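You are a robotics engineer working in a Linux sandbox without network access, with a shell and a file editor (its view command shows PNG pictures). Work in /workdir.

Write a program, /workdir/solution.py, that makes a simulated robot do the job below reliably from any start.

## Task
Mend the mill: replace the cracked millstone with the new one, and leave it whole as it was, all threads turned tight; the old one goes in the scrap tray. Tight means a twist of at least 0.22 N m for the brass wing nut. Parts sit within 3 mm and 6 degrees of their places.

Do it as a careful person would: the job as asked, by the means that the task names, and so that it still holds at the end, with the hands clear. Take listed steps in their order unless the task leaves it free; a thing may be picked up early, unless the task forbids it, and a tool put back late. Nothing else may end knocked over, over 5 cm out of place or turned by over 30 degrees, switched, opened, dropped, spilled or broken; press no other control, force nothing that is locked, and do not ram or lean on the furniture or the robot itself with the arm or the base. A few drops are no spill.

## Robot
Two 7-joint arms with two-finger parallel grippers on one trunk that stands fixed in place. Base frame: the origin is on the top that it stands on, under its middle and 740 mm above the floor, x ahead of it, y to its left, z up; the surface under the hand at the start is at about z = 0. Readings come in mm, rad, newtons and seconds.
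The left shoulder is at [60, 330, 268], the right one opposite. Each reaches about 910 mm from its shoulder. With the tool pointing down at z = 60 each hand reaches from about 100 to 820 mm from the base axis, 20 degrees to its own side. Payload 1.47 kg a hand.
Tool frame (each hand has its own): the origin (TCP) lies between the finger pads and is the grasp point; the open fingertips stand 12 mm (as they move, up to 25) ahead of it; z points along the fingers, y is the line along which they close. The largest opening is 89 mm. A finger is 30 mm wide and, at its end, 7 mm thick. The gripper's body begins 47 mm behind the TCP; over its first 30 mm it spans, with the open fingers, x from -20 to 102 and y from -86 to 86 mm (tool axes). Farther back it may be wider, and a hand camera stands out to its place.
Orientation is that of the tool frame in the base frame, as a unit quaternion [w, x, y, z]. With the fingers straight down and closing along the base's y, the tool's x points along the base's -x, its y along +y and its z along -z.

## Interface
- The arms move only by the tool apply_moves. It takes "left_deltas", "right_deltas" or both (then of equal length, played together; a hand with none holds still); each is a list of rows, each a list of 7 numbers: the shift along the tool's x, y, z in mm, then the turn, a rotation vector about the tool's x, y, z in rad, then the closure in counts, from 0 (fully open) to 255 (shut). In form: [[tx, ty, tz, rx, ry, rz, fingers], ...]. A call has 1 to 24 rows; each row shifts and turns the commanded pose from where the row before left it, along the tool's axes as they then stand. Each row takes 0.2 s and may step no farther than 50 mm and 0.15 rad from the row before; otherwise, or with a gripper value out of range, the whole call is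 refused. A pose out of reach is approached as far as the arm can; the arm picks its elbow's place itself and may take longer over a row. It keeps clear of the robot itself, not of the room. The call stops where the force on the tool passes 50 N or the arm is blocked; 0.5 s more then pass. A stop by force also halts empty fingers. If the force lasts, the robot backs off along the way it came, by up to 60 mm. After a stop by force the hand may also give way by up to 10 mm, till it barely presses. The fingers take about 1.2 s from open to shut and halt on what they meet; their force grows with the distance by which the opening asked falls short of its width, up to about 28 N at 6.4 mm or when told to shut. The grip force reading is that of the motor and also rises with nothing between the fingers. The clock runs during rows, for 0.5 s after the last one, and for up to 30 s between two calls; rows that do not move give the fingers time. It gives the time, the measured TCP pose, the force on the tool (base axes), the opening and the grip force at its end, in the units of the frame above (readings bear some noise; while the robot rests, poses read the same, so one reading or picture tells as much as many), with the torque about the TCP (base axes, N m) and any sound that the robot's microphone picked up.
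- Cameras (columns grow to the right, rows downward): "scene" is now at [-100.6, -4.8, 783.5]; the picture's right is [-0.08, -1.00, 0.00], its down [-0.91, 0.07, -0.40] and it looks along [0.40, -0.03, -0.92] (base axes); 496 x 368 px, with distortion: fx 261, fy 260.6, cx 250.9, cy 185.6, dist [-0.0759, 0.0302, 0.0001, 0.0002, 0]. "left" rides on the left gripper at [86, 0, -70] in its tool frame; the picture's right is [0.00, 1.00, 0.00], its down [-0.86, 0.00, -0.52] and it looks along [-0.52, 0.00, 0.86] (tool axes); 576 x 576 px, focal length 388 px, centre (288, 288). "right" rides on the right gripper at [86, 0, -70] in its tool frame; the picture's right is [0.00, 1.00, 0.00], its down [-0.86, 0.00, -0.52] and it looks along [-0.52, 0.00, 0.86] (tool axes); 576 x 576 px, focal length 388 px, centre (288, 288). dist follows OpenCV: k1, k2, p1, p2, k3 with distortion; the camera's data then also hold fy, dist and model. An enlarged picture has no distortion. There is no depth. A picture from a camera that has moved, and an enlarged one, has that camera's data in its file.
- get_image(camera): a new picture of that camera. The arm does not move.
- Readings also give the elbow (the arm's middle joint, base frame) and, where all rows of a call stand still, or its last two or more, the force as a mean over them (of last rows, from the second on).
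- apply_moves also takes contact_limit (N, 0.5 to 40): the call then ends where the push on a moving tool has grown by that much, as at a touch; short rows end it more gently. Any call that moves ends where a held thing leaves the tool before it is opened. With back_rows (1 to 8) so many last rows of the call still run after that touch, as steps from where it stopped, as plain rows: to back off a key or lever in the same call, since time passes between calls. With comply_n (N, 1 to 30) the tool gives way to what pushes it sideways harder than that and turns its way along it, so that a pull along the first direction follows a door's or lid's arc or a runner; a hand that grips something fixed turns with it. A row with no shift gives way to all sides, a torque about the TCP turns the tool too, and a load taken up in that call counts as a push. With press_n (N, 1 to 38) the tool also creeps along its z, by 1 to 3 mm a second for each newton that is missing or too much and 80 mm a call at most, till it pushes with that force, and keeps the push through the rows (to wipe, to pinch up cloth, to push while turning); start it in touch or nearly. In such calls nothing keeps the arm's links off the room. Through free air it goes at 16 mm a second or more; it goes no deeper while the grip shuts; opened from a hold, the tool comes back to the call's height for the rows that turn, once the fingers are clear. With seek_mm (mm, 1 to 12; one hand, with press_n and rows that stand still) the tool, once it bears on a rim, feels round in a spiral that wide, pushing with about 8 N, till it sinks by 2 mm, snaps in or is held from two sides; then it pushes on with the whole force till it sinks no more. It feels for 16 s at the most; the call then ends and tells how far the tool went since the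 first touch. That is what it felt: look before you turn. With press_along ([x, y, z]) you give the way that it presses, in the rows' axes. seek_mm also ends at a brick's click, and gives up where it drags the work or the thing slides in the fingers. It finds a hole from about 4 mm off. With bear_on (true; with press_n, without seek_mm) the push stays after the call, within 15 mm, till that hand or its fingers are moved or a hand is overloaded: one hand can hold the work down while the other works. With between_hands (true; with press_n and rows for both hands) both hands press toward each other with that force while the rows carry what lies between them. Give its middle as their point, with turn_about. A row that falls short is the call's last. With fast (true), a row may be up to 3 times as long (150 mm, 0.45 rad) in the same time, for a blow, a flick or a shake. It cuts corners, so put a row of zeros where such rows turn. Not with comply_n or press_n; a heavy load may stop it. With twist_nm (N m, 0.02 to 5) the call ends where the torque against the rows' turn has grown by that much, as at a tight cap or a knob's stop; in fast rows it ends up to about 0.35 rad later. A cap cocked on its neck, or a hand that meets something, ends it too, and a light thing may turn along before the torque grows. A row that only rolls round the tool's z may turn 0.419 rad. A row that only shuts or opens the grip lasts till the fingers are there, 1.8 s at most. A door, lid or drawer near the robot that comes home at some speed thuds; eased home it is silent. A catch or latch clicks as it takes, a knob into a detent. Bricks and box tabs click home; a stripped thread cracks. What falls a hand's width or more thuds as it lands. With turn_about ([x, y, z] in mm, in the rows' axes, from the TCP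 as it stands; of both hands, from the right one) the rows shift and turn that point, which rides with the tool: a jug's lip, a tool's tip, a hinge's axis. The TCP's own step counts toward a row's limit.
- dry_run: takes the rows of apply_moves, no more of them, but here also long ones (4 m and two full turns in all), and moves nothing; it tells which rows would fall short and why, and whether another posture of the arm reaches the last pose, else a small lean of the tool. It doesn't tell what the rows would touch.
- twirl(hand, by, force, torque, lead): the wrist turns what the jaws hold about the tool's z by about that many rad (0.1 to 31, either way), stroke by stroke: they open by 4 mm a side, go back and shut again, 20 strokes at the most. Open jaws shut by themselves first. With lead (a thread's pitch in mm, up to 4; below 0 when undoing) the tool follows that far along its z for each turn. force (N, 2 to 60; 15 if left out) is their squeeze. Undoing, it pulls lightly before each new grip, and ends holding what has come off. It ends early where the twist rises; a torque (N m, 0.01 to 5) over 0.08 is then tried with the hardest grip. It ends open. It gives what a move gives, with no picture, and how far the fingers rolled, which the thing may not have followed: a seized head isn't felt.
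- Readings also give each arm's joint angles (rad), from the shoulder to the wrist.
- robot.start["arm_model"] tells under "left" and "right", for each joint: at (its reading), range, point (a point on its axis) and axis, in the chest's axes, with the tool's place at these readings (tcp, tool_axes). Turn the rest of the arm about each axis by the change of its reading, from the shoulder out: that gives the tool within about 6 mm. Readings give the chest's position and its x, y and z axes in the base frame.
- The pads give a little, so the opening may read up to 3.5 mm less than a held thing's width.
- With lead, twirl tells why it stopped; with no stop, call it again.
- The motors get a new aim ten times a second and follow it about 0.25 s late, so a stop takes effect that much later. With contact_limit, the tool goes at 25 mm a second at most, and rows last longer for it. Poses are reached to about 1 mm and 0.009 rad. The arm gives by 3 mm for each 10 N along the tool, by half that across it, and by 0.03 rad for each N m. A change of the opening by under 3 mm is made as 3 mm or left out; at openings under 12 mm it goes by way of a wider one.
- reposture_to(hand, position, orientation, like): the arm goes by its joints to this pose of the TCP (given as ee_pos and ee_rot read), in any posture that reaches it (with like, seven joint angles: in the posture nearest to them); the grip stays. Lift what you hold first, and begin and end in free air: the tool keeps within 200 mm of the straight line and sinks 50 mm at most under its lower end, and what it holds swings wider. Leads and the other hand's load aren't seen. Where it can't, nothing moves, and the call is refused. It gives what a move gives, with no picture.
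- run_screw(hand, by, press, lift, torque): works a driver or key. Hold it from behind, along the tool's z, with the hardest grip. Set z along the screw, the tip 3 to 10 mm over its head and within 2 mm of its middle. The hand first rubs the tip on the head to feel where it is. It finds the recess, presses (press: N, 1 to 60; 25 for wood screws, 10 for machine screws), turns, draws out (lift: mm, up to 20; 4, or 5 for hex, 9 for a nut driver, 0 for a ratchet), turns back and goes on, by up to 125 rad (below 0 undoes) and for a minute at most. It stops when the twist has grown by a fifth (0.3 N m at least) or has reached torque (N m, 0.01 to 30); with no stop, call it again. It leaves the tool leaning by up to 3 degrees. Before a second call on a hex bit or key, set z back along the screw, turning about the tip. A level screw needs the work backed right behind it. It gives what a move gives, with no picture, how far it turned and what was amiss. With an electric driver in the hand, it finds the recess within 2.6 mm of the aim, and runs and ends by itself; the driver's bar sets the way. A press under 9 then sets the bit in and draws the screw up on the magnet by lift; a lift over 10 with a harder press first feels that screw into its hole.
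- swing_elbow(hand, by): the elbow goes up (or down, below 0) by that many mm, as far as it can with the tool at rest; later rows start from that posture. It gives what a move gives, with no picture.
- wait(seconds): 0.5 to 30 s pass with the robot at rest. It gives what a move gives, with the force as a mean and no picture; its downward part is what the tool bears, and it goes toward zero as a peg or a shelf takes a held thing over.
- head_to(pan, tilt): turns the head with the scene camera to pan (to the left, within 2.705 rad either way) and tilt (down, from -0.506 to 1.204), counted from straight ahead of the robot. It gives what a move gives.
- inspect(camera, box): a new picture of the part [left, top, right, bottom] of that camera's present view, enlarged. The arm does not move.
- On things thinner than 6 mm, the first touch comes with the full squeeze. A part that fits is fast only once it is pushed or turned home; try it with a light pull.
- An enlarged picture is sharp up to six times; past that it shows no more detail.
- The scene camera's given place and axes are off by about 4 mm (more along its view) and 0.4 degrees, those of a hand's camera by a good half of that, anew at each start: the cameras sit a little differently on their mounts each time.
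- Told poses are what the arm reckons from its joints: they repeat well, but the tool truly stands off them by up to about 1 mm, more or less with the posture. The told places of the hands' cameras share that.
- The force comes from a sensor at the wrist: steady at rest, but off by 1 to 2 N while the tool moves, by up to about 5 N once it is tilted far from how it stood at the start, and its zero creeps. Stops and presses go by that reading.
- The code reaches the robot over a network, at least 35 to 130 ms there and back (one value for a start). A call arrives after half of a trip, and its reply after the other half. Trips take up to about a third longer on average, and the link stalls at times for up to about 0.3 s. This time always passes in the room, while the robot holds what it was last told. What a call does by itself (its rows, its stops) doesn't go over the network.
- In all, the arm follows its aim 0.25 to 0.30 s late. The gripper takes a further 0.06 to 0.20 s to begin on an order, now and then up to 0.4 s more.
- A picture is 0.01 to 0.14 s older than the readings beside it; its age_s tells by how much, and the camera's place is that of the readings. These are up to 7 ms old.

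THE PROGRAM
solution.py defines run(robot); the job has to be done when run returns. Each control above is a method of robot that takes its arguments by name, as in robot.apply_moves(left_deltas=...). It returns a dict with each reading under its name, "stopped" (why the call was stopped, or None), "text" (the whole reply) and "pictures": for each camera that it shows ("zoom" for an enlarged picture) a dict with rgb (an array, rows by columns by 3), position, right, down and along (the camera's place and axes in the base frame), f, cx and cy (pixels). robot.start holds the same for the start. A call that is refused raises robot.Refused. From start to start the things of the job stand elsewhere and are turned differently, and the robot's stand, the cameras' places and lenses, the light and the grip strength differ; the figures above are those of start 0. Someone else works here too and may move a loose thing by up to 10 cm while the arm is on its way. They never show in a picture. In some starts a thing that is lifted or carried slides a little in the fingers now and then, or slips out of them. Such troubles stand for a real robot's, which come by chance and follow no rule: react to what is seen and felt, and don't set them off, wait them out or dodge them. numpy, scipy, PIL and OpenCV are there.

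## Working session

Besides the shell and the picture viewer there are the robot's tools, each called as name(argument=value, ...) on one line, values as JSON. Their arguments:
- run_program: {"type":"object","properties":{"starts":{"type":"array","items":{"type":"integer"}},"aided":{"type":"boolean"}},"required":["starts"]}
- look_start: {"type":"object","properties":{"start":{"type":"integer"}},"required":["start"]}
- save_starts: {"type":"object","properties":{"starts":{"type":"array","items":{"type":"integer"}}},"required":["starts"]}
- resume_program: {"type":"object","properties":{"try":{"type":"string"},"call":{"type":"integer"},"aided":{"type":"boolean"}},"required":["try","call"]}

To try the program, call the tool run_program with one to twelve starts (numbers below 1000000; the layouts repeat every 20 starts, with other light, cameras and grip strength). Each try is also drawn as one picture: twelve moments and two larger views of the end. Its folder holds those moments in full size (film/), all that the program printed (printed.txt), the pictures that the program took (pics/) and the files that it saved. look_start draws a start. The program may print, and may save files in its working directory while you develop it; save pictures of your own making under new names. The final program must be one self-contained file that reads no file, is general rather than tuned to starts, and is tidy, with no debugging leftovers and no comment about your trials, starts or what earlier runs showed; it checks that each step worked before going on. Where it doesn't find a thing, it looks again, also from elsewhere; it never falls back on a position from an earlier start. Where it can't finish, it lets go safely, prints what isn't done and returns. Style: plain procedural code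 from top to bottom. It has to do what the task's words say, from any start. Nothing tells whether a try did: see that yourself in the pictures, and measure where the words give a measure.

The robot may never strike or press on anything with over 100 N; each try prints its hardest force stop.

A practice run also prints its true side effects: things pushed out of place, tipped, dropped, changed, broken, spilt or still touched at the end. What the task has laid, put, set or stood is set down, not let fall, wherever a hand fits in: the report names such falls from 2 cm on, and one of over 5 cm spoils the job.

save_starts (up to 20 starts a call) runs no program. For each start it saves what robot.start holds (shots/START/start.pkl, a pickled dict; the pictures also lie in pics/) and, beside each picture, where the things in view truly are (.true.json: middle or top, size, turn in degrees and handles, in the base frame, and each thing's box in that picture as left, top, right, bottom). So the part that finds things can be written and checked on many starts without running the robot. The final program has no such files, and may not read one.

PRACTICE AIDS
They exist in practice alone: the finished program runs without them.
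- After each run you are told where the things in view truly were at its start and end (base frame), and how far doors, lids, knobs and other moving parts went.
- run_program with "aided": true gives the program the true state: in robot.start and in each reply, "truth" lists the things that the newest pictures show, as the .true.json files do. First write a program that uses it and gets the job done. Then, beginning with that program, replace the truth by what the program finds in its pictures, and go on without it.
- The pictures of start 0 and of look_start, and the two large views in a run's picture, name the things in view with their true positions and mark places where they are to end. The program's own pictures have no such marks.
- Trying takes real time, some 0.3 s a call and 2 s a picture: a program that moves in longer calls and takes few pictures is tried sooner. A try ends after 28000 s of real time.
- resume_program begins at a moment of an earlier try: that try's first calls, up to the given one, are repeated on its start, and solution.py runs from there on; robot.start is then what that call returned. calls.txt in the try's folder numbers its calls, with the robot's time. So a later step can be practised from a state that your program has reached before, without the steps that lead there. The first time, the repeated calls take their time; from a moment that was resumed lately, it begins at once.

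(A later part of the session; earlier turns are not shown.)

View /workdir/runs/019_start3/film.png

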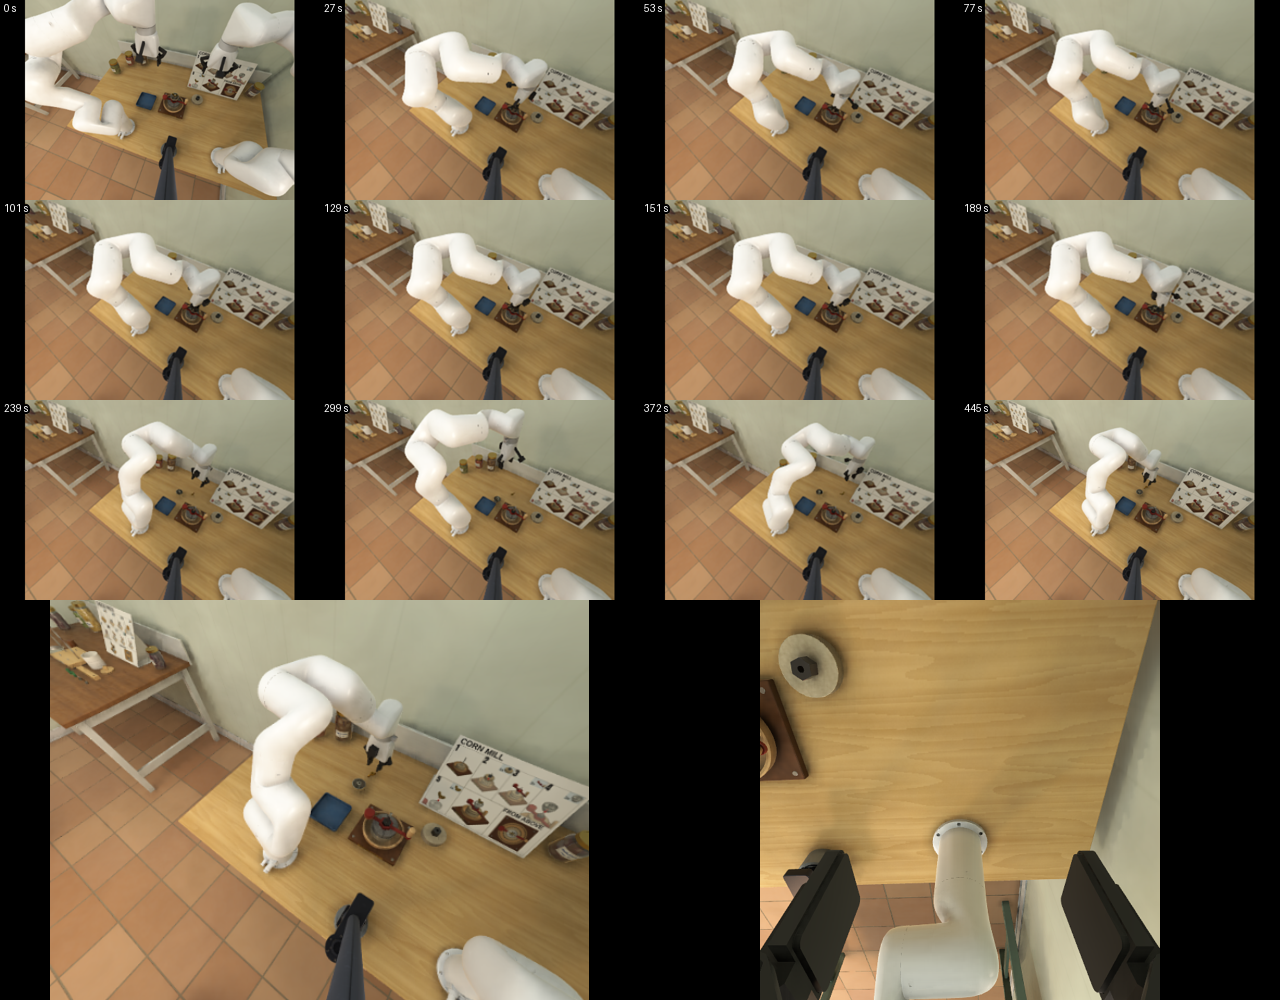

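```bash
cd /workdir; ls; cat mk.sh; wc -l src/*; cat src/p1*.py src/p2*.py
```

```text
aided.py
cal0.npy
cal0b.npy
dev.py
devlog.py
ed.py
geo.py
good_017.py
m.png
m1.png
m2.png
m4.png
m_a.png
mk.sh
mont.py
off.py
pics
runs
shots
solution.py
solution_aided_backup.py
src
start0
t1.py
t10.py
t11.py
t2.py
t3.py
t4.py
t5.py
t6.py
t7.out
t7.py
t8.py
t9.py
vis.py
x_cal.py
x_drop.py
x_r.py
x_reach.py
#!/bin/bash
# mk.sh [dev] [extra.py]
cd /workdir
cat src/p[1-9]_*.py > solution.py
[ "$1" = dev ] && cat devlog.py $2 >> solution.py
python -c "import solution" && rm -f log.txt; wc -l solution.py
  192 src/p1_shapes.py
  146 src/p2_fit.py
  134 src/p3_search.py
  271 src/p4_robot.py
  236 src/p5_look.py
  387 src/p6_job.py
 1366 total
"""Replace the cracked stone of the corn mill and put the mill together again.

Every part has a small mesh model whose edges are fitted to the pictures. Lengths are in mm,
angles in degrees, and a pose is a 4 x 4 matrix in the base frame. A part's origin is the lower
end of its bore.
"""
import itertools

import cv2
import numpy as np
from numpy.lib.stride_tricks import sliding_window_view
from numpy.linalg import inv, norm
from scipy.ndimage import binary_opening, maximum_filter
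from scipy.spatial import cKDTree
from scipy.spatial.transform import Rotation


# ---------------------------------------------------------------- poses

def pose(place=(0, 0, 0), turn=np.eye(3)):
    result = np.eye(4)
    result[:3, :3], result[:3, 3] = turn, place
    return result


def spin(axis, degrees):
    return Rotation.from_euler(axis, degrees, degrees=True).as_matrix()


def rotation(vector):
    return Rotation.from_rotvec(vector).as_matrix()


def rotation_vector(turn):
    return Rotation.from_matrix(turn).as_rotvec()


def moved(frame, points):
    return np.asarray(points, float) @ frame[:3, :3].T + frame[:3, 3]


def shifted(frame, shift):
    return pose(frame[:3, 3] + shift, frame[:3, :3])


def at_height(frame, height):
    return pose([*frame[:2, 3], height], frame[:3, :3])


def heading(vector):
    return np.degrees(np.arctan2(vector[1], vector[0]))


def wrapped(angle, period=360):
    return (angle + period / 2) % period - period / 2


def tilt(frame):
    return np.degrees(np.arccos(np.clip(frame[2, 2], -1, 1)))


def upright(frame, height):
    return pose([*frame[:2, 3], height], spin("z", heading(frame[:3, 0])))


# ---------------------------------------------------------------- models

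def lathe(profile, sides=24, at=(0, 0), square=0):
    """Triangles of a turned solid; the (radius, height) profile runs anticlockwise. With square, its
    quarters are drawn that far apart."""
    angles = (np.arange(sides + 1) + 0.5 * (square > 0)) * 2 * np.pi / sides
    circle = np.stack([np.cos(angles), np.sin(angles)], 1)
    rings = [np.c_[at + r * circle + square * np.sign(r * circle), np.full(sides + 1, z)] for r, z in profile]
    faces = []
    for low, high in zip(rings, rings[1:] + rings[:1]):
        faces += [np.stack([low[:-1], low[1:], high[1:]], 1), np.stack([low[:-1], high[1:], high[:-1]], 1)]
    return np.concatenate(faces)


def tube(inner, outer, bottom, top, **options):
    return lathe([(inner, bottom), (outer, bottom), (outer, top), (inner, top)], **options)


def slab(outline, x0, x1):
    """Triangles of a convex, anticlockwise (y, z) outline drawn out along x."""
    a, b = (np.array([[x, y, z] for y, z in outline], float) for x in (x0, x1))
    faces = []
    for i in range(len(a)):
        faces += [(a[i - 1], a[i], b[i]), (a[i - 1], b[i], b[i - 1])]
    for i in range(1, len(a) - 1):
        faces += [(b[0], b[i], b[i + 1]), (a[0], a[i + 1], a[i])]
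    return np.array(faces)


def block(low, high):
    (x0, y0, z0), (x1, y1, z1) = low, high
    return slab([(y0, z0), (y1, z0), (y1, z1), (y0, z1)], x0, x1)


def model(step, *solids):
    """The faces of the solids, samples along their edges and a cloud of points on their skin."""
    faces, samples = [], []
    for solid in solids:
        normals = np.cross(solid[:, 1] - solid[:, 0], solid[:, 2] - solid[:, 0])
        real = norm(normals, axis=1) > 1e-6
        faces.append(solid[real])
        sides = {}
        for corners, normal in zip(solid[real].round(4) + 0.0, normals[real]):
            for i in range(3):
                ends = tuple(sorted((tuple(corners[i - 1]), tuple(corners[i]))))
                sides.setdefault(ends, []).append(normal / norm(normal))
        for (a, b), pair in sides.items():
            if len(pair) == 2 and pair[0] @ pair[1] < 0.9999:
                run = np.subtract(b, a)
                count = int(np.ceil(norm(run) / step))
                samples += [(a + run * (i + 0.5) / count, run / count, *pair) for i in range(count)]
    faces = np.concatenate(faces)
    points, runs, normal_a, normal_b = np.array(samples).transpose(1, 0, 2)
    areas = norm(np.cross(faces[:, 1] - faces[:, 0], faces[:, 2] - faces[:, 0]), axis=1) / 2
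    random = np.random.default_rng(0)
    chosen = random.choice(len(faces), int(areas.sum() / step ** 2), p=areas / areas.sum())
    skin = np.einsum("ij,ijk->ik", random.dirichlet([1, 1, 1], len(chosen)), faces[chosen])
    return {"faces": faces, "points": points, "runs": runs, "normals": (normal_a, normal_b),
            "sharp": (normal_a * normal_b).sum(1) < 0.75, "skin": np.concatenate([skin, points])}


WING = slab([(8, 2.4), (14.9, 4), (20.8, 11.9), (20.8, 19.4), (15.9, 22.6), (11.8, 19.9), (6.9, 11.8)], -1.6, 1.6)
STONE = model(3, tube(0, 45, 0, 23.4, sides=40), tube(0, 16.1, 23.4, 47.7, sides=6), tube(0, 4.7, 47, 47.8, sides=12))
MODELS = {
    "mill": model(6, block((-89.7, -94.5, 0), (89.7, 94.5, 16.3)), tube(0, 45, 30.3, 55.9, sides=40),
                  lathe([(0, 17.6), (67.8, 17.6), (76.1, 48.1), (73, 50.1), (68, 48.1), (62, 30.3), (0, 30.3)], 48),
                  lathe([(0, 55), (4, 55), (4, 159.7), (3.3, 161.2), (0, 161.2)], 12),
                  *[tube(0, 4.8, 18, 19.3, sides=10, at=(x, y)) for x in (-75, 75) for y in (-80, 80)]),
    "tray": model(5, lathe([(0, 0), (9, 0), (12, 21.3), (9.5, 21.3), (7, 7), (5.5, 4.5), (3, 3), (0, 3)], 16, square=53)),
    "old stone": STONE,
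    "new stone": STONE,
    "crank": model(3, tube(17.2, 24.15, 0, 13.8, sides=6), block((-5.8, -78, 0), (5.8, -21, 6)),
                   block((-5.8, 21, 0), (5.8, 52, 6)), tube(0, 10.8, 0, 9.3, sides=16, at=(0, -85)),
                   lathe([(0, 0), (18.5, 0), (18.5, 20.8), (17.4, 23.4), (15, 24.6), (0, 24.6)], 24, (0, 67)),
                   lathe([(0, 9), (8.5, 9), (11.1, 30), (11.5, 46), (10.5, 53), (7, 57), (0, 58.2)], 16, (0, -85))),
    "hopper": model(2.5, lathe([(4.7, 0), (16.7, 0), (28.1, 19.8), (28.8, 33.9), (26.9, 33.9), (26.9, 20),
                                (14, 2.5), (8.45, 2.5), (8.45, 40), (4.7, 40)])),
    "nut": model(1.5, tube(4, 8.35, 0, 10.7, sides=16), WING, WING * [-1, -1, 1]),
}


def looks(name, colour, radius, grain, period, step, most_tilt, where=lambda x, y, z: z >= 0):
    """How a thing is searched for: as a patch of that colour and radius, then in places a grain
    apart and in turns a step apart. Period is the turn about its axis after which it looks alike."""
    skin = MODELS[name]["skin"]
    marks = np.random.default_rng(0).permutation(skin[where(*skin.T)])[:60]
    return {"colour": colour, "radius": radius, "marks": marks, "grain": grain, "period": period,
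            "step": step, "most tilt": most_tilt}


LOOKS = {
    "mill": looks("mill", "brown", 90, 4, 180, 6, 0, lambda x, y, z: (z > 15) & (np.hypot(x, y) > 82)),
    "tray": looks("tray", "blue", 65, 4, 90, 6, 0, lambda x, y, z: (z > 2) & (np.hypot(x, y) > 52)),
    "old stone": looks("old stone", "dark", 16, 2.5, 60, 12, 60, lambda x, y, z: z > 45),
    "new stone": looks("new stone", "dark", 16, 2.5, 60, 12, 60, lambda x, y, z: z > 45),
    "crank": looks("crank", "red", 45, 4, 360, 10, 30, lambda x, y, z: y > -74),
    "hopper": looks("hopper", "grey", 25, 2, 1, 13, 180, lambda x, y, z: (z > 20) & (np.hypot(x, y) < 27)),
    "nut": looks("nut", "brass", 11, 1.5, 180, 20, 180),
}
SEAT = {"old stone": 56, "new stone": 56, "crank": 80, "hopper": 104, "nut": 144}
SPINDLE_TOP = 162
PITCH = 1.25


def reach_of_tips(opening):
    """How far the fingertips stand ahead of the grasp point; the fingers swing on links."""
    return np.sqrt(55 ** 2 - (opening / 2 - 8.9) ** 2) - 30


def hand_blocks(opening):
    """The gripper as boxes (low corner, high corner) in the tool frame."""
    tip, half = reach_of_tips(opening), opening / 2
    finger = [((-16, half, tip - 40), (16, half + 7.5, tip)),
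              ((-16, half + 3, tip - 45), (16, half + 16, tip - 15)),
              ((-20, half + 6, tip - 62), (20, half + 27, tip - 33)),
              ((-20, half + 15, -50), (20, 86, tip - 52))]
    other = [((x0, -y1, z0), (x1, -y0, z1)) for (x0, y0, z0), (x1, y1, z1) in finger]
    return np.array(finger + other + [((-22, -86, -75), (50, 86, -47))], float)


CAMERA_AND_WRIST = np.array([((40, -25, -105), (103, 25, -47)), ((-45, -86, -260), (60, 86, -77))], float)


def faces_of(blocks):
    return np.concatenate([block(low, high) for low, high in blocks])


# ---------------------------------------------------------------- fitting models to pictures

def corrected(picture, error):
    """The picture with its camera's mounting error (shift and turn, in camera axes) taken out."""
    return {**picture, "camera": picture["camera"] @ pose(error[:3], rotation(error[3:]))}


def project(picture, points):
    local = (points - picture["camera"][:3, 3]) @ picture["camera"][:3, :3]
    return picture["centre"] + picture["f"] * local[..., :2] / np.maximum(local[..., 2:], 1)


def on_ground(picture, pixels):
    """Where the lines of sight through the pixels meet the level of the table."""
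    eye = picture["camera"][:3, 3]
    rays = np.c_[(pixels - picture["centre"]) / picture["f"], np.ones(len(pixels))] @ picture["camera"][:3, :3].T
    return eye - rays * eye[2] / np.minimum(rays[:, 2:], -0.01)


def in_frame(picture, pixels, border=3):
    return ((pixels > border) & (pixels < picture["size"] - border)).all(-1)


def hidden(eye, points, faces):
    """Which of the points lie behind one of the faces."""
    faces = (faces - eye).astype(np.float32)
    normals = np.cross(faces[:, 1] - faces[:, 0], faces[:, 2] - faces[:, 0])
    depth = (normals * faces[:, 0]).sum(1)
    faces, normals, depth = faces[depth < 0], normals[depth < 0], depth[depth < 0]
    rays = points - eye
    rays = (rays * (1 - 0.7 / norm(rays, axis=1, keepdims=True))).astype(np.float32)
    hit = rays @ normals.T < depth
    for i in range(3):
        hit &= rays @ np.cross(faces[:, i - 1], faces[:, i]).T <= 0
    return hit.any(1)


def outline(name, frame, picture):
    """The edge samples of a model that the picture should show: their points and their runs."""
    shape, eye = MODELS[name], picture["camera"][:3, 3]
    to_eye = moved(inv(frame), eye) - shape["points"]
    front_a, front_b = ((to_eye * normal).sum(1) > 0 for normal in shape["normals"])
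    chosen = np.flatnonzero((front_a != front_b) | (front_a & shape["sharp"]))
    chosen = chosen[in_frame(picture, project(picture, moved(frame, shape["points"][chosen])))]
    cover = np.concatenate(list({**picture["cover"], name: moved(frame, shape["faces"])}.values()))
    chosen = chosen[~hidden(eye, moved(frame, shape["points"][chosen]), cover)]
    return shape["points"][chosen], shape["runs"][chosen]


def on_screen(picture, frame, points, runs):
    """Pixel, unit normal and length in pixels of each edge sample."""
    pixels = project(picture, moved(frame, points))
    along = project(picture, moved(frame, points + runs)) - pixels
    lengths = norm(along, axis=1) + 1e-9
    return pixels, along[:, ::-1] * [-1, 1] / lengths[:, None], lengths


def nearest_edges(picture, pixels, normals, reach):
    """Along each normal, the offset and the clearness (0 to 1) of the best edge within reach."""
    steps = np.arange(-reach - 1.5, reach + 1.6, 0.5)
    profile = 0
    for side in (-1.5, 0, 1.5):
        line = (pixels + side * normals[:, ::-1] * [1, -1])[:, None] + steps[:, None] * normals[:, None]
        profile += cv2.remap(picture["log"], (line - 0.5).astype(np.float32), None, cv2.INTER_LINEAR,
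                             borderMode=cv2.BORDER_REPLICATE) / 3
    slope = norm(profile[:, 4:] - profile[:, :-4], axis=2)
    before, here, after, steps = slope[:, :-2], slope[:, 1:-1], slope[:, 2:], steps[3:-3]
    merit = here / (here + 0.15) * np.exp(-(steps / reach) ** 2) * (here >= before) * (here >= after)
    best = np.arange(len(pixels)), merit.argmax(1)
    found = merit[best] > 0
    offsets = steps[best[1]] + 0.25 * (after - before)[best] / (abs(2 * here - before - after)[best] + 1e-6)
    return offsets * found, here[best] ** 2 / (here[best] ** 2 + 0.08 ** 2) * found


def match(name, frame, picture, reach):
    """Pairs the model's edges with the picture's. Reach is in mm at the model's distance."""
    points, runs = outline(name, frame, picture)
    if len(points) == 0:
        return None
    pixels, normals, lengths = on_screen(picture, frame, points, runs)
    scale = picture["f"] / norm(moved(frame, points.mean(0)) - picture["camera"][:3, 3])
    reach = max(2.5, round(reach * scale))
    offsets, clearness = nearest_edges(picture, pixels, normals, reach)
    return {"points": points, "pixels": pixels + normals * offsets[:, None], "normals": normals,
            "lengths": lengths, "clearness": clearness, "offsets": offsets, "reach": reach,
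            "tolerance": max(1.0, 0.6 * scale)}


def misfit(pairs, frame, picture):
    """Weighted distances between paired edges; far ones count less than in proportion."""
    gaps = ((project(picture, moved(frame, pairs["points"])) - pairs["pixels"]) * pairs["normals"]).sum(1)
    weights = np.sqrt(pairs["clearness"] * np.minimum(pairs["lengths"] / 6, 1))
    return weights * np.sign(gaps) * np.sqrt(np.log1p((4 * gaps / pairs["reach"]) ** 2))


def gauss_newton(errors, x):
    for _ in range(5):
        now = errors(x)
        slopes = np.stack([(errors(x + step) - now) / 1e-4 for step in 1e-4 * np.eye(len(x))], 1)
        step = np.linalg.lstsq(slopes, -now, rcond=None)[0]
        x = min((x + share * step for share in (0, 0.3, 1)), key=lambda trial: norm(errors(trial)))
    return x


def agreement(name, frame, pictures):
    """The share of the model's visible edges that the pictures confirm."""
    confirmed, total = 0, 40
    for picture in pictures:
        pairs = match(name, frame, picture, 1.5)
        if pairs:
            near = np.exp(-(pairs["offsets"] / pairs["tolerance"]) ** 2)
            confirmed += (pairs["lengths"] * pairs["clearness"] * near).sum()
            total += pairs["lengths"].sum()
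    return confirmed / total


def colour_share(name, frame, pictures):
    """The share of the part's coloured marks that have its colour in the pictures."""
    colour, marks = LOOKS[name]["colour"], moved(frame, LOOKS[name]["marks"])
    hits = []
    for picture in pictures:
        pixels = project(picture, marks)
        columns, rows = pixels[in_frame(picture, pixels)].astype(int).T
        hits.append(picture[colour][rows, columns][picture["clear"][rows, columns]])
    hits = np.concatenate(hits)
    return hits.sum() / (len(hits) + 1)


def refine(name, guess, pictures, slack, axes=np.eye(3), reaches=(5, 3, 2, 1.2)):
    """Draws the model onto the pictures' edges. Slack says how far it may stray from the guess,
    along and about the axes."""
    def posed(x):
        change = x * slack
        return pose(guess[:3, 3] + axes @ change[:3], rotation(axes @ np.radians(change[3:])) @ guess[:3, :3])

    def errors(x):
        frame = posed(x)
        return np.concatenate([x] + [misfit(pairs, frame, picture) for pairs, picture in paired if pairs])

    x = np.zeros(6)
    for reach in reaches:
        paired = [(match(name, posed(x), picture, reach), picture) for picture in pictures]
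        x = gauss_newton(errors, x)
    return posed(x)
```

```bash
cd /workdir; cat src/p3*.py src/p4*.py
```

```text
# ---------------------------------------------------------------- searching pictures

def prepared(shot, cover):
    """A picture from the robot with its camera's pose, its colour masks and what hides what in it."""
    rgb = np.asarray(shot["rgb"])
    axes = Rotation.from_matrix(np.array([shot["right"], shot["down"], shot["along"]]).T).as_matrix()
    picture = {"camera": pose(shot["position"], axes), "f": shot["f"], "centre": np.array([shot["cx"], shot["cy"]]),
               "size": np.array(rgb.shape[1::-1]), "cover": cover,
               "log": cv2.GaussianBlur(np.log(rgb.astype(np.float32) + 25), (0, 0), 0.8)}
    r, g, b = cv2.split(np.log(cv2.GaussianBlur(rgb, (0, 0), 0.8).astype(np.float32) + 8))
    rows, columns = np.nonzero((g > 4.2) & (abs(r - g - 0.22) < 0.14) & (abs(g - b - 0.5) < 0.3))
    x, y, _ = on_ground(picture, np.c_[columns, rows]).T
    ahead = (x > 0) & (abs(y) < 600)
    table = (rows[ahead], columns[ahead]) if ahead.sum() > 200 else ...
    light, red, yellow = (tint - np.median(tint[table]) for tint in (g, r - g, g - b))
    blue = (red < -0.3) & (yellow < -0.45)
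    return {**picture, "blue": blue, "red": red > 0.45, "brass": (yellow > 0.25) & (red < 0.3),
            "wood": (abs(red) < 0.09) & (abs(yellow) < 0.16) & (light > -0.9),
            "brown": (red > 0.06) & (red < 0.45) & (light < -0.35) & (yellow < 0.1),
            "grey": (yellow < -0.15) & (red < 0) & ~blue,
            "dark": (light < -0.4) & (yellow < -0.08) & (red < 0) & ~blue}


def silhouette(picture, faces):
    mask = np.zeros(picture["size"][::-1], np.uint8)
    for corners in np.clip(project(picture, faces), -20000, 20000).astype(np.int32):
        cv2.fillConvexPoly(mask, corners, 1)
    return cv2.dilate(mask, np.ones((5, 5))) > 0


def sampled(picture, mask, xs, ys, height):
    """The mask as it falls on a level grid at that height."""
    grid = np.stack([*np.meshgrid(xs, ys, indexing="ij"), np.full((len(xs), len(ys)), height)], -1)
    pixels = np.clip(project(picture, grid) - 0.5, -9, 9999).astype(np.float32)
    return cv2.remap(mask.astype(np.float32), pixels, None, cv2.INTER_LINEAR)


def patches(name, pictures, middle, span, heights):
    """Patches of the thing's colour and size within span of the middle, as (contrast, point), best first."""
    colour, cell = LOOKS[name]["colour"], LOOKS[name]["radius"] / 4
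    xs, ys = (middle[i] + np.arange(-span - 8 * cell, span + 8 * cell, cell) for i in (0, 1))
    contrast = np.zeros((len(heights), len(xs), len(ys)))
    for picture in pictures:
        mask = picture[colour] & picture["clear"]
        for other, faces in picture["cover"].items():
            if colour in ("grey", "dark") and other in ("old stone", "new stone", "hopper") and other != name:
                mask &= ~silhouette(picture, faces)
        for layer, height in zip(contrast, heights):
            plan = sampled(picture, mask, xs, ys, height)
            layer += (cv2.GaussianBlur(plan, (0, 0), 2.4) - cv2.GaussianBlur(plan, (0, 0), 6)) / len(pictures)
    peaks = np.argwhere((contrast == maximum_filter(contrast, (99, 9, 9))) & (contrast > 0.08))
    found = [(contrast[k, i, j], np.array([xs[i], ys[j], heights[k]])) for k, i, j in peaks]
    return sorted([f for f in found if norm(f[1][:2] - middle[:2]) < span], key=lambda f: -f[0])


def turns_of(name, tumbled):
    """The orientations worth trying: upright ones and, after a fall, tilted ones."""
    period, step = LOOKS[name]["period"], LOOKS[name]["step"]
    turns = [spin("z", yaw) for yaw in np.arange(0, period, step / 2)]
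    for lean in np.arange(step, LOOKS[name]["most tilt"] * tumbled + 1, step):
        for way in np.linspace(0, 360, int(360 * np.sin(np.radians(lean)) / step) + 1, endpoint=False):
            turns += [spin("ZYZ", [way, lean, yaw - way]) for yaw in np.arange(0, period, step)]
    return turns


def response_maps(picture, colour, shrink):
    """Coarse maps of edge strength in eight directions, and a ninth one of the colour."""
    dx, dy = (cv2.Sobel(picture["log"], cv2.CV_32F, *order, scale=0.25) for order in ((1, 0), (0, 1)))
    slopes = [norm(dx * np.float32(np.cos(a)) + dy * np.float32(np.sin(a)), axis=2) for a in np.arange(8) * np.pi / 8]
    maps = []
    for i in range(8):
        edge = np.maximum(slopes[i] - 1.7 * slopes[i - 4], 0)
        maps.append(cv2.dilate(edge ** 2 / (edge ** 2 + 0.08 ** 2), np.ones((int(shrink) | 1,) * 2)))
    maps.append(picture[colour].astype(np.float32))
    maps = [cv2.resize(m * picture["clear"], None, fx=1 / shrink, fy=1 / shrink, interpolation=cv2.INTER_AREA)
            for m in maps]
    return np.array([cv2.GaussianBlur(m, (0, 0), 0.8) - 0.5 * cv2.GaussianBlur(m, (0, 0), 5) for m in maps])


def search(name, pictures, point, span, tumbled=False):
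    """The pose near the point (where the coloured marks are) that suits the pictures best: upright
    at that height or, if tumbled, in any orientation."""
    grain, marks = LOOKS[name]["grain"], LOOKS[name]["marks"]
    ticks = np.arange(-(span // grain), span // grain + 1) * grain
    shifts = np.stack(np.meshgrid(ticks, ticks, ticks if tumbled else [0]), -1).reshape(-1, 3)
    guesses = [pose(point - turn @ marks.mean(0) if tumbled else point - turn @ marks.mean(0) * [1, 1, 0], turn)
               for turn in turns_of(name, tumbled)]
    scores = np.zeros((len(guesses), len(shifts)), np.float32)
    for picture in pictures:
        shrink = max(1, grain * picture["f"] / norm(point - picture["camera"][:3, 3]))
        slides = np.rint((project(picture, point + shifts) - project(picture, point)) / shrink).astype(int)
        pad = min(abs(slides).max(), 60)
        slides = np.clip(slides + pad, 0, 2 * pad)
        maps = np.pad(response_maps(picture, LOOKS[name]["colour"], shrink), ((0, 0), (pad, pad + 1), (pad, pad + 1)))
        windows = sliding_window_view(maps, (2 * pad + 1, 2 * pad + 1), axis=(1, 2))
        for score, guess in zip(scores, guesses):
            pixels, normals, lengths = on_screen(picture, guess, *outline(name, guess, {**picture, "cover": {}}))
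            layers = np.rint(np.arctan2(normals[:, 1], normals[:, 0]) * 8 / np.pi).astype(int) % 8
            layers = np.r_[layers, [8] * len(marks)]
            weights = np.r_[lengths / (lengths.sum() + 40), [0.25 / len(marks)] * len(marks)].astype(np.float32)
            pixels = np.clip(np.r_[pixels, project(picture, moved(guess, marks))], 0, picture["size"] - 1)
            columns, rows = (pixels / shrink).astype(int).T
            score += np.tensordot(weights, windows[layers, rows, columns], 1)[slides[:, 1], slides[:, 0]]
    slack = [5, 5, 5, 10, 10, 10] if tumbled else [5, 5, 0, 0, 0, 5]
    fits = [refine(name, shifted(guesses[i], shifts[scores[i].argmax()]), pictures, slack)
            for i in np.argsort(-scores.max(1))[:14 if tumbled else 4]]
    return max(fits, key=lambda fit: belief(name, fit, pictures))


def belief(name, frame, pictures):
    """How well the pictures bear out that pose, by edges and by colour."""
    return agreement(name, frame, pictures) * min(1, 0.5 + 1.5 * colour_share(name, frame, pictures))


def marks_point(name, frame):
    """The point at which to search for a thing that stands upright about there."""
    return np.r_[moved(frame, LOOKS[name]["marks"].mean(0))[:2], frame[2, 3]]


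def sight(name, picture, near, span):
    """The likeliest pose of a thing that stands within span of the point and at its height, or None."""
    heights = [near[2] + LOOKS[name]["marks"][:, 2].mean()]
    fits = [search(name, [picture], np.r_[point[:2], near[2]], 12 + LOOKS[name]["radius"] / 2)
            for _, point in patches(name, [picture], near, span, heights)[:4]]
    return max(fits, key=lambda fit: belief(name, fit, [picture]), default=None)


def alike(name, frame, wanted):
    """Of the poses in which the thing looks the same, the one turned most nearly as wanted."""
    period = LOOKS[name]["period"]
    turn = heading((frame[:3, :3].T @ wanted[:3, :3])[:, 0])
    return frame @ pose(turn=spin("z", period * round(turn / period)))


# ---------------------------------------------------------------- the robot

class Mishap(Exception):
    """A step went wrong, and may be tried again."""


class Stuck(Exception):
    """The job cannot go on."""


SIDE = {"left": 1, "right": -1}
SHOULDER = {"left": np.array([60, 330]), "right": np.array([60, -330])}
MAP_X, MAP_Y = np.arange(-150, 850, 5), np.arange(-900, 900, 5)

state = {}         # the robot, its last readings, the working hand and what is known of the cameras
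world = {}         # name: pose, for each thing whose place is known
last_seen = {}     # name: pose, for each thing that has gone from its place
held = {}          # name: pose in the tool frame, for what the working hand carries


def reading(name):
    return state["readings"][state["hand"] + "_" + name]


def tool():
    w, x, y, z = reading("ee_rot")
    return pose(reading("ee_pos"), Rotation.from_quat([x, y, z, w]).as_matrix())


def lose(name):
    held.pop(name, None)
    if name in world:
        last_seen[name] = world.pop(name)


def call(control, **arguments):
    """Works a control of the robot and keeps track of what the hand carries."""
    try:
        reply = getattr(state["robot"], control)(**arguments)
    except state["robot"].Refused as refusal:
        raise Mishap(f"{control} was refused: {refusal}") from refusal
    if "clock" in reply:
        state["readings"] = reply
        if held and reading("grip_width") < state["held width"] - 5:
            names = list(held)
            for name in names:
                lose(name)
            raise Mishap(f"the {names[0]} slipped out of the fingers")
        for name, frame in held.items():
            world[name] = tool() @ frame
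    return reply


def play(rows, **options):
    """Plays rows with the working hand; tells whether they were stopped."""
    rows = [[*map(float, row), state["closure"][state["hand"]]] for row in rows]
    for first in range(0, len(rows), 24):
        if call("apply_moves", **{state["hand"] + "_deltas": rows[first:first + 24]}, **options)["stopped"]:
            return True
    return False


def set_jaws(opening, at_once=True):
    state["closure"][state["hand"]] = float(np.clip((89.5 - opening) / 0.353, 0, 255)) if opening else 255
    if opening:
        held.clear()
    if at_once:
        play(np.zeros((2, 6)))


def pointing_down(place, yaw, lean=0):
    """A tool pose; at yaw 0 the camera is on the robot's side, and a positive lean lifts it."""
    return pose(place, spin("ZY", [yaw, 180 + lean]))


def yaw_of(frame):
    return heading(frame[:3, 1]) - 90


def lean_of(frame):
    return heading([-frame[2, 2], frame[2, 0]])


def bearing(frame):
    return heading(frame[:2, 3] - SHOULDER[state["hand"]])


def wrist():
    """The last joint's angle, anticlockwise from above."""
    return SIDE[state["hand"]] * np.degrees(reading("joint angles")[6])


def wrist_at(frame):
    """About where the last joint would stand at that pose."""
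    return wrapped(yaw_of(frame) - bearing(frame) - 180)


def turn_to(goal):
    """The turn about the vertical that leads to the goal without passing the wrist's stop."""
    turn = yaw_of(goal) - yaw_of(tool())
    estimate = wrist_at(goal) - wrist() + wrapped(bearing(goal) - bearing(tool()))
    return estimate + wrapped(turn - estimate)


def between(start, goal, turn, count):
    """Poses in even steps from start (left out) to goal, with that turn about the vertical."""
    rest = rotation_vector(start[:3, :3].T @ spin("z", -turn) @ goal[:3, :3])
    return [pose(start[:3, 3] + share * (goal[:3, 3] - start[:3, 3]),
                 spin("z", share * turn) @ start[:3, :3] @ rotation(share * rest))
            for share in np.arange(1, count + 1) / count]


def rows_through(frames, step, angle=0.14):
    """Rows that lead the tool through the poses."""
    rows, here = [], tool()
    for frame in frames:
        change = inv(here) @ frame
        count = int(max(norm(change[:3, 3]) / step, norm(rotation_vector(change[:3, :3])) / angle)) + 1
        for there in between(here, frame, 0, count):
            change = inv(here) @ there
            rows.append([*change[:3, 3], *rotation_vector(change[:3, :3])])
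            here = there
    return rows


def follow(frames, step):
    """Moves through free air, and checks that the tool has arrived."""
    stopped = play(rows_through(frames, step) + [np.zeros(6)])
    for _ in range(2):
        error = inv(tool()) @ frames[-1]
        if stopped or norm(error[:3, 3]) < 5 and norm(rotation_vector(error[:3, :3])) < 0.04:
            break
        stopped = play(rows_through(frames[-1:], 15) + [np.zeros(6)])
    if stopped or norm(tool()[:3, 3] - frames[-1][:3, 3]) > 8:
        raise Mishap("the hand did not get where it was sent")


def feel_to(goal, force, step=5):
    """Moves slowly to the goal; tells whether the tool met something on the way."""
    return play(rows_through([goal], step), contact_limit=force)


def roll(degrees, rise=0, per_row=23, **options):
    """Turns the downward tool anticlockwise; tells whether it was stopped."""
    count = int(abs(degrees) / per_row) + 1
    return play([[0, 0, -rise / count, 0, 0, -np.radians(degrees) / count]] * count, **options)


# ---------------------------------------------------------------- keeping clear of things

def cells(points):
    """The cells of the table map under the points."""
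    i, j = np.rint((points[:, :2] - [MAP_X[0], MAP_Y[0]]) / 5).astype(int).T
    return np.clip(i, 0, len(MAP_X) - 1), np.clip(j, 0, len(MAP_Y) - 1)


def distances(mask):
    """How far each cell of the table map is from the mask."""
    return 5 * np.minimum(cv2.distanceTransform((~mask).astype(np.uint8), cv2.DIST_L2, 5), 999)


def plan_of(points, margin):
    """The cells of the table map that lie within the margin of one of the points."""
    mask = np.zeros_like(state["bare table"])
    mask[cells(points)] = True
    return distances(mask) < margin


def standing():
    """Points on the skins of all known things that are not being carried."""
    skins = [moved(frame, MODELS[name]["skin"]) for name, frame in world.items() if name not in held]
    return np.concatenate([np.zeros((0, 3)), *skins])


def clutter():
    """A height map of the things that have no model. One stands wherever no picture has shown the
    bare table, and the wider it is, the taller it is taken to be."""
    unknown = ~binary_opening(state["bare table"], np.ones((4, 4))) & ~plan_of(standing(), 30)
    unknown = binary_opening(unknown, np.ones((7, 7)))
    return unknown * np.minimum(3.6 * maximum_filter(distances(~unknown), 31), 270)


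def bulk(blocks):
    """Points, in the tool frame, that fill out the blocks, the wrist and the load."""
    shares = np.stack(np.meshgrid(*[np.linspace(0, 1, 6)] * 3), -1).reshape(-1, 3)
    return np.concatenate([low + shares * (high - low) for low, high in [*blocks, *CAMERA_AND_WRIST]] +
                          [moved(frame, MODELS[name]["skin"]) for name, frame in held.items()])


def count_inside(cloud, frame, blocks, margin):
    local = moved(inv(frame), cloud[norm(cloud - frame[:3, 3], axis=1) < 260])[:, None]
    return ((local > blocks[:, 0] - margin) & (local < blocks[:, 1] + margin)).all(2).any(1).sum()


def route(goal):
    """Poses that lead up, across and to a place straight over the goal, as low as is safe."""
    start, turn = tool(), turn_to(goal)
    distance = norm(goal[:2, 3] - start[:2, 3])
    count = int(max(distance / 20, abs(turn) / 7.5, abs(tilt(goal) - tilt(start)) / 7.5)) + 1
    frames = [start] + between(start, goal, turn, count)
    heights, solid = clutter(), standing()
    np.maximum.at(heights, cells(solid), solid[:, 2])
    heights = np.maximum(maximum_filter(heights, 9) + 12, 45 if held else 110)
    points = bulk([*hand_blocks(20), *hand_blocks(88)])
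    needs = [frame[2, 3] + (heights[cells(at)] - at[:, 2]).max() for frame in frames for at in [moved(frame, points)]]
    needs[-1] = max(needs[-1], goal[2, 3])
    if not held:
        needs[0] = max(needs[0], start[2, 3])
    along = np.linspace(0, distance, len(frames))
    levels = (np.array(needs) - (1.5 if held else 0.7) * abs(along[:, None] - along)).max(1)
    return [at_height(frame, level) for frame, level in zip(frames, levels)] + [at_height(goal, needs[-1])]


def in_reach(frames):
    picks = np.unique(np.r_[np.linspace(0, len(frames) - 1, 12).astype(int), max(len(frames) - 2, 0)])
    rows = [[*row, 0] for row in np.array(rows_through([frames[i] for i in picks], 2000, 3)).tolist()]
    return "every row is in reach" in call("dry_run", **{state["hand"] + "_deltas": rows})["text"]


def travel(goal):
    follow(route(goal), 28 if held else 45)


def best_pose(options, blocks):
    """Of the (cost, tool pose, note) options, the cheapest that is clear of things and within reach."""
    solid, loose = standing(), maximum_filter(clutter(), 7)
    tree, ranked = cKDTree(solid[solid[:, 2] > 25]), []
    for cost, frame, note in options:
        shape = np.concatenate([blocks(note), CAMERA_AND_WRIST])
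        points = moved(frame, bulk(blocks(note)))
        way_in = [frame @ pose([0, 0, -back]) for back in (0, 20, 40)]
        if points[:, 2].min() < -3 or any(count_inside(solid, stage, shape, -1.5) for stage in way_in):
            continue
        cost += 0.1 * min(count_inside(solid, frame, shape[-3:], 10), 50)
        cost += 100 * np.mean(loose[cells(points)] > np.maximum(points[:, 2], 0))
        for name, part in held.items():
            cost += 20 * np.mean(tree.query(moved(frame @ part, MODELS[name]["points"]))[0] < 7)
        strain = abs(wrist_at(frame))
        ranked.append((cost + (strain / 150) ** 2 + max(0, strain - 140) / 5, frame, note))
    for _, frame, note in sorted(ranked, key=lambda option: option[0])[:30]:
        if in_reach(route(frame) + [shifted(frame, [0, 0, -6])]):
            return frame, note
    return None, None


def work_middle():
    return world["mill"][:2, 3] if "mill" in world else np.array([300, 0])


def in_bounds(point):
    """The nearest place in the space round the mill within which the hand may roam."""
    return np.clip(point[:2], [70, work_middle()[1] - 520], work_middle() + [270, 520])


def hover(point, height, wrists=(0, 50, -50, 100, -100, 140, -140)):
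    """Brings the hand over the point, with the first of those wrist angles that reaches."""
    place = pose([*in_bounds(point), height])
    for angle in wrists:
        frames = route(pointing_down(place[:3, 3], bearing(place) + 180 + angle))
        if in_reach(frames):
            follow(frames, 28 if held else 45)
            return True
    return False


def rest():
    """Takes the working hand up and out of the way, to its own side."""
    side = SIDE[state["hand"]]
    return any(hover([x, work_middle()[1] + side * y], 420) for x, y in ((380, 400), (400, 330), (450, 250)))
```

```bash
cd /workdir; cat src/p5*.py
```

```text
# ---------------------------------------------------------------- looking

def covers():
    return {name: moved(frame, MODELS[name]["faces"]) for name, frame in world.items()}


def take_in(shot, error):
    """Prepares a picture, and notes in the map where it shows the bare table."""
    fingers = moved(tool(), faces_of(hand_blocks(reading("grip_width"))))
    picture = corrected(prepared(shot, {**covers(), "hand": fingers}), error)
    picture["clear"] = ~silhouette(picture, fingers)
    state["bare table"] |= sampled(picture, picture["wood"] & picture["clear"], MAP_X, MAP_Y, 0) > 0.9
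    return picture


def look():
    hand = state["hand"]
    return take_in(call("get_image", camera=hand)["pictures"][hand], state["camera error"].get(hand, np.zeros(6)))


def head_picture(box):
    return take_in(call("inspect", camera="scene", box=[int(edge) for edge in box])["pictures"]["zoom"], np.zeros(6))


def look_from_head(point):
    """Turns the head to a point on the table and takes its whole view."""
    scene = state["robot"].start["pictures"]["scene"]
    sight_line = np.r_[point[:2], 0] - scene["position"]
    call("head_to", pan=float(np.arctan2(sight_line[1], sight_line[0])),
         tilt=float(min(1.2, np.arctan2(-sight_line[2], norm(sight_line[:2])))))
    return head_picture([0, 0, *np.shape(scene["rgb"])[1::-1]])


def look_closer(wide, point, radius):
    """An enlargement of the head's present view round the point."""
    half = max(radius * wide["f"] / norm(point - wide["camera"][:3, 3]), 30) * np.array([4 / 3, 1])
    middle = np.clip(project(wide, point), half + 1, wide["size"] - half - 2)
    return head_picture(np.r_[middle - half, middle + half])


def convincing(name, frame, pictures):
    return frame is not None and belief(name, frame, pictures) > 0.33


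def on_spindle(name):
    return name in world and name in SEAT and name not in held and tilt(world[name]) < 12 and \
        norm(world[name][:2, 3] - world["mill"][:2, 3]) < 4


def move_mill(frame):
    change = frame @ inv(world["mill"])
    for name in [name for name in world if on_spindle(name)] + ["mill"]:
        world[name] = change @ world[name]


def calibrate():
    """Finds how the hand's camera sits on its mount, from views of the mill all round."""
    pictures = []
    views = [(-130, 0, 0, 270), (-45, 0, 0, 215), (45, 0, 50, 290), (130, 0, 0, 230)]
    for angle, dx, dy, height in sorted(views, key=lambda view: view[0] * np.sign(wrist()), reverse=True):
        if hover(world["mill"][:2, 3] + [dx, dy], height, [angle, angle * 0.7]):
            pictures.append(look())
    if len(pictures) < 3:
        raise Mishap("the hand cannot look at the mill from all round")
    move_mill(alike("mill", search("mill", pictures, marks_point("mill", world["mill"]), 24), world["mill"]))
    names = ["mill"] + [name for name in world if on_spindle(name) and name != "crank"]
    spread = np.array([2, 2, 4, 0.004, 0.004, 0.004])

    def errors(x):
        change = world["mill"] @ pose([x[6], x[7], 0], spin("z", x[8])) @ inv(world["mill"])
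        return np.concatenate([x[:6], x[6:] / 10] + [
            misfit(pairs, change @ world[name], corrected(picture, x[:6] * spread))
            for pairs, name, picture in paired if pairs])

    x = np.zeros(9)
    for reach in (7, 5, 4, 3, 2, 1.5, 1.2):
        for picture in pictures:
            picture["cover"].update(covers())
        paired = [(match(name, world[name], corrected(picture, x[:6] * spread), reach), name, picture)
                  for name in names for picture in pictures]
        x = gauss_newton(errors, x)
        move_mill(world["mill"] @ pose([x[6], x[7], 0], spin("z", x[8])))
        x[6:] = 0
    pictures = [corrected(picture, x[:6] * spread) for picture in pictures]
    if agreement("mill", world["mill"], pictures) < 0.4:
        raise Mishap("the views of the mill do not agree")
    state["camera error"][state["hand"]] = x[:6] * spread
    state["mill as seen"][state["hand"]] = world["mill"]
    return pictures


def use(hand):
    """Changes the working hand. Each arm reckons the mill's place a little differently."""
    if hand != state["hand"]:
        rest()
        state["hand"] = hand
        move_mill(state["mill as seen"].get(hand, world["mill"]))
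    if hand not in state["camera error"]:
        calibrate()


def best_fit(name, guesses, pictures, slack, axes=np.eye(3)):
    fits = [refine(name, guess, pictures, slack, axes) for guess in guesses]
    return max(fits, key=lambda fit: belief(name, fit, pictures))


def measure(name, picture):
    """Updates the pose of a thing from a close picture, or notes that it has gone."""
    guess = world[name]
    if on_spindle(name):
        fit = best_fit(name, [guess, upright(guess, SEAT[name])], [picture], [2, 2, 1, 0.5, 0.5, 5])
    elif tilt(guess) > 5:
        fit = refine(name, guess, [picture], [2, 2, 0.5, 0.5, 0.5, 5])
    else:
        fit = search(name, [picture], marks_point(name, guess), 12)
        if not convincing(name, fit, [picture]):
            fit = sight(name, picture, guess[:3, 3], 130)
    if convincing(name, fit, [picture]):
        world[name] = alike(name, fit, guess)
    else:
        lose(name)
    return name in world


def measure_load(picture):
    """Updates how the carried parts sit in the fingers."""
    for name in held:
        slack = [2, 0.5, 2, 5, 5, 12] if name == "nut" else [2, 0.5, 2, 1, 3, 2]
        guesses = [shifted(world[name], [0, 0, -sag]) for sag in (0, 5, 10)]
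        fit = best_fit(name, guesses, [picture], slack, tool()[:3, :3])
        if convincing(name, fit, [picture]):
            world[name] = alike(name, fit, world[name])
            held[name] = inv(tool()) @ world[name]


def likely_spots(name, picture, near, height):
    """Patches on the table that may be the thing, the plainest and nearest first."""
    table = state["bare table"] | plan_of(standing(), 25)
    spots = []
    for contrast, point in patches(name, [picture], near, 600, [height]):
        ring = plan_of(point[None], 2 * LOOKS[name]["radius"] + 70)
        if table[ring].mean() > 0.25 and norm(point[:2]) > 100 and norm(point[:2] - in_bounds(point)) < 100:
            spots.append((contrast / (400 + norm(point[:2] - near[:2])), point))
    return [point for _, point in sorted(spots, key=lambda spot: -spot[0])]


def spot_from_head(name, wide, near):
    """Enlarges the likely spots of a head picture until the thing is seen to stand in one of them."""
    clue, raised = ("crank", SEAT["crank"]) if name == "mill" else (name, 0)
    for point in likely_spots(clue, wide, near, raised + LOOKS[clue]["marks"][:, 2].mean())[:4]:
        picture = look_closer(wide, point, 80 + 1.5 * LOOKS[name]["radius"])
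        fit = search(name, [picture], point * [1, 1, 0], 14 + 0.7 * LOOKS[name]["radius"])
        if convincing(name, fit, [picture]):
            world[name] = alike(name, fit, last_seen.get(name, np.eye(4)))
            return True
    return False


def examine(name, point):
    """Looks at a patch from three sides, and finds out whether the thing lies there, and how."""
    height, pictures = max(point[2] + 130, 170), []
    for angles in ((-100, -70, -130), (0, 30, -30), (100, 70, 130))[::1 if wrist() < 0 else -1]:
        if hover(point, height, angles):
            pictures.append(look())
    if len(pictures) == 1:
        follow([tool() @ pose([0, 0, -70])], 25)
        pictures.append(look())
    for _, centre in patches(name, pictures, point, 90, np.arange(5, 175, 5))[:2]:
        fit = search(name, pictures, centre, 8 * LOOKS[name]["grain"], tumbled=True)
        if tilt(fit) < 5:
            fit = refine(name, upright(fit, fit[2, 3]), pictures, [2, 2, 2, 0, 0, 5])
        if convincing(name, fit, pictures):
            world[name] = alike(name, fit, last_seen.get(name, fit))
            return True
    return False


def outlooks(near):
    """Pictures in which a lost thing may show: from over its last place, from the head, from all round."""
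    for angles in ((-90, -60, -30), (90, 60, 30)):
        if hover(near, 330, angles):
            yield look(), False
    rest()
    yield look_from_head(near), True
    for way in range(0, 360, 60):
        if hover(near[:2] + spin("z", way)[:2, 0] * 230, 330):
            yield look(), False
    rest()
    yield look_from_head(world["mill"][:3, 3]), True


def find(name):
    """Searches for a thing whose place is not known."""
    near, tried = last_seen.get(name, world["mill"])[:3, 3], []
    for picture, from_head in outlooks(near):
        if from_head and spot_from_head(name, picture, near):
            return
        spots = likely_spots(name, picture, near, LOOKS[name]["marks"][:, 2].mean())
        for point in [spot for spot in spots if all(norm(spot - other) > 40 for other in tried)][:2]:
            tried.append(point)
            if norm(point[:2] - SHOULDER[state["hand"]]) > 690 and not held:
                use("right" if state["hand"] == "left" else "left")
            if examine(name, point):
                return
    raise Stuck(f"the {name} is not to be found")


def survey():
    """Finds the mill, the tray and the new stone from the head, then the mill's parts from the hand."""
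    ahead = np.array([300, 0, 0])
    for aside in (0, 300, -300, 0):
        if "mill" in world or spot_from_head("mill", look_from_head(ahead + [0, aside, 0]), ahead):
            break
        state["hand"] = "left" if aside else "right"
        rest()
    else:
        raise Stuck("the mill is not to be found")
    for name in ("old stone", "crank", "hopper"):
        world[name] = at_height(world["mill"], SEAT[name])
    for state["hand"] in ("right", "left"):
        rest()
    for aside in (0, -250, 250):
        wide = look_from_head(world["mill"][:3, 3] + [0, aside, 0])
        for name in {"tray", "new stone"} - set(world):
            spot_from_head(name, wide, world["mill"][:3, 3])
    pictures = calibrate()
    for name in ("crank", "nut"):
        seat = at_height(world["mill"], SEAT[name])
        world[name] = alike(name, search(name, pictures, marks_point(name, seat), 28 if name == "crank" else 3), seat)
        if not (convincing(name, world[name], pictures) and on_spindle(name)):
            raise Mishap(f"the {name} is not to be made out on the mill")
    world["old stone"] = at_height(world["crank"], SEAT["old stone"])
    state["places"] = {name: world[name].copy() for name in ("crank", "hopper", "nut")}
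    state["places"]["new stone"] = world["old stone"].copy()
```

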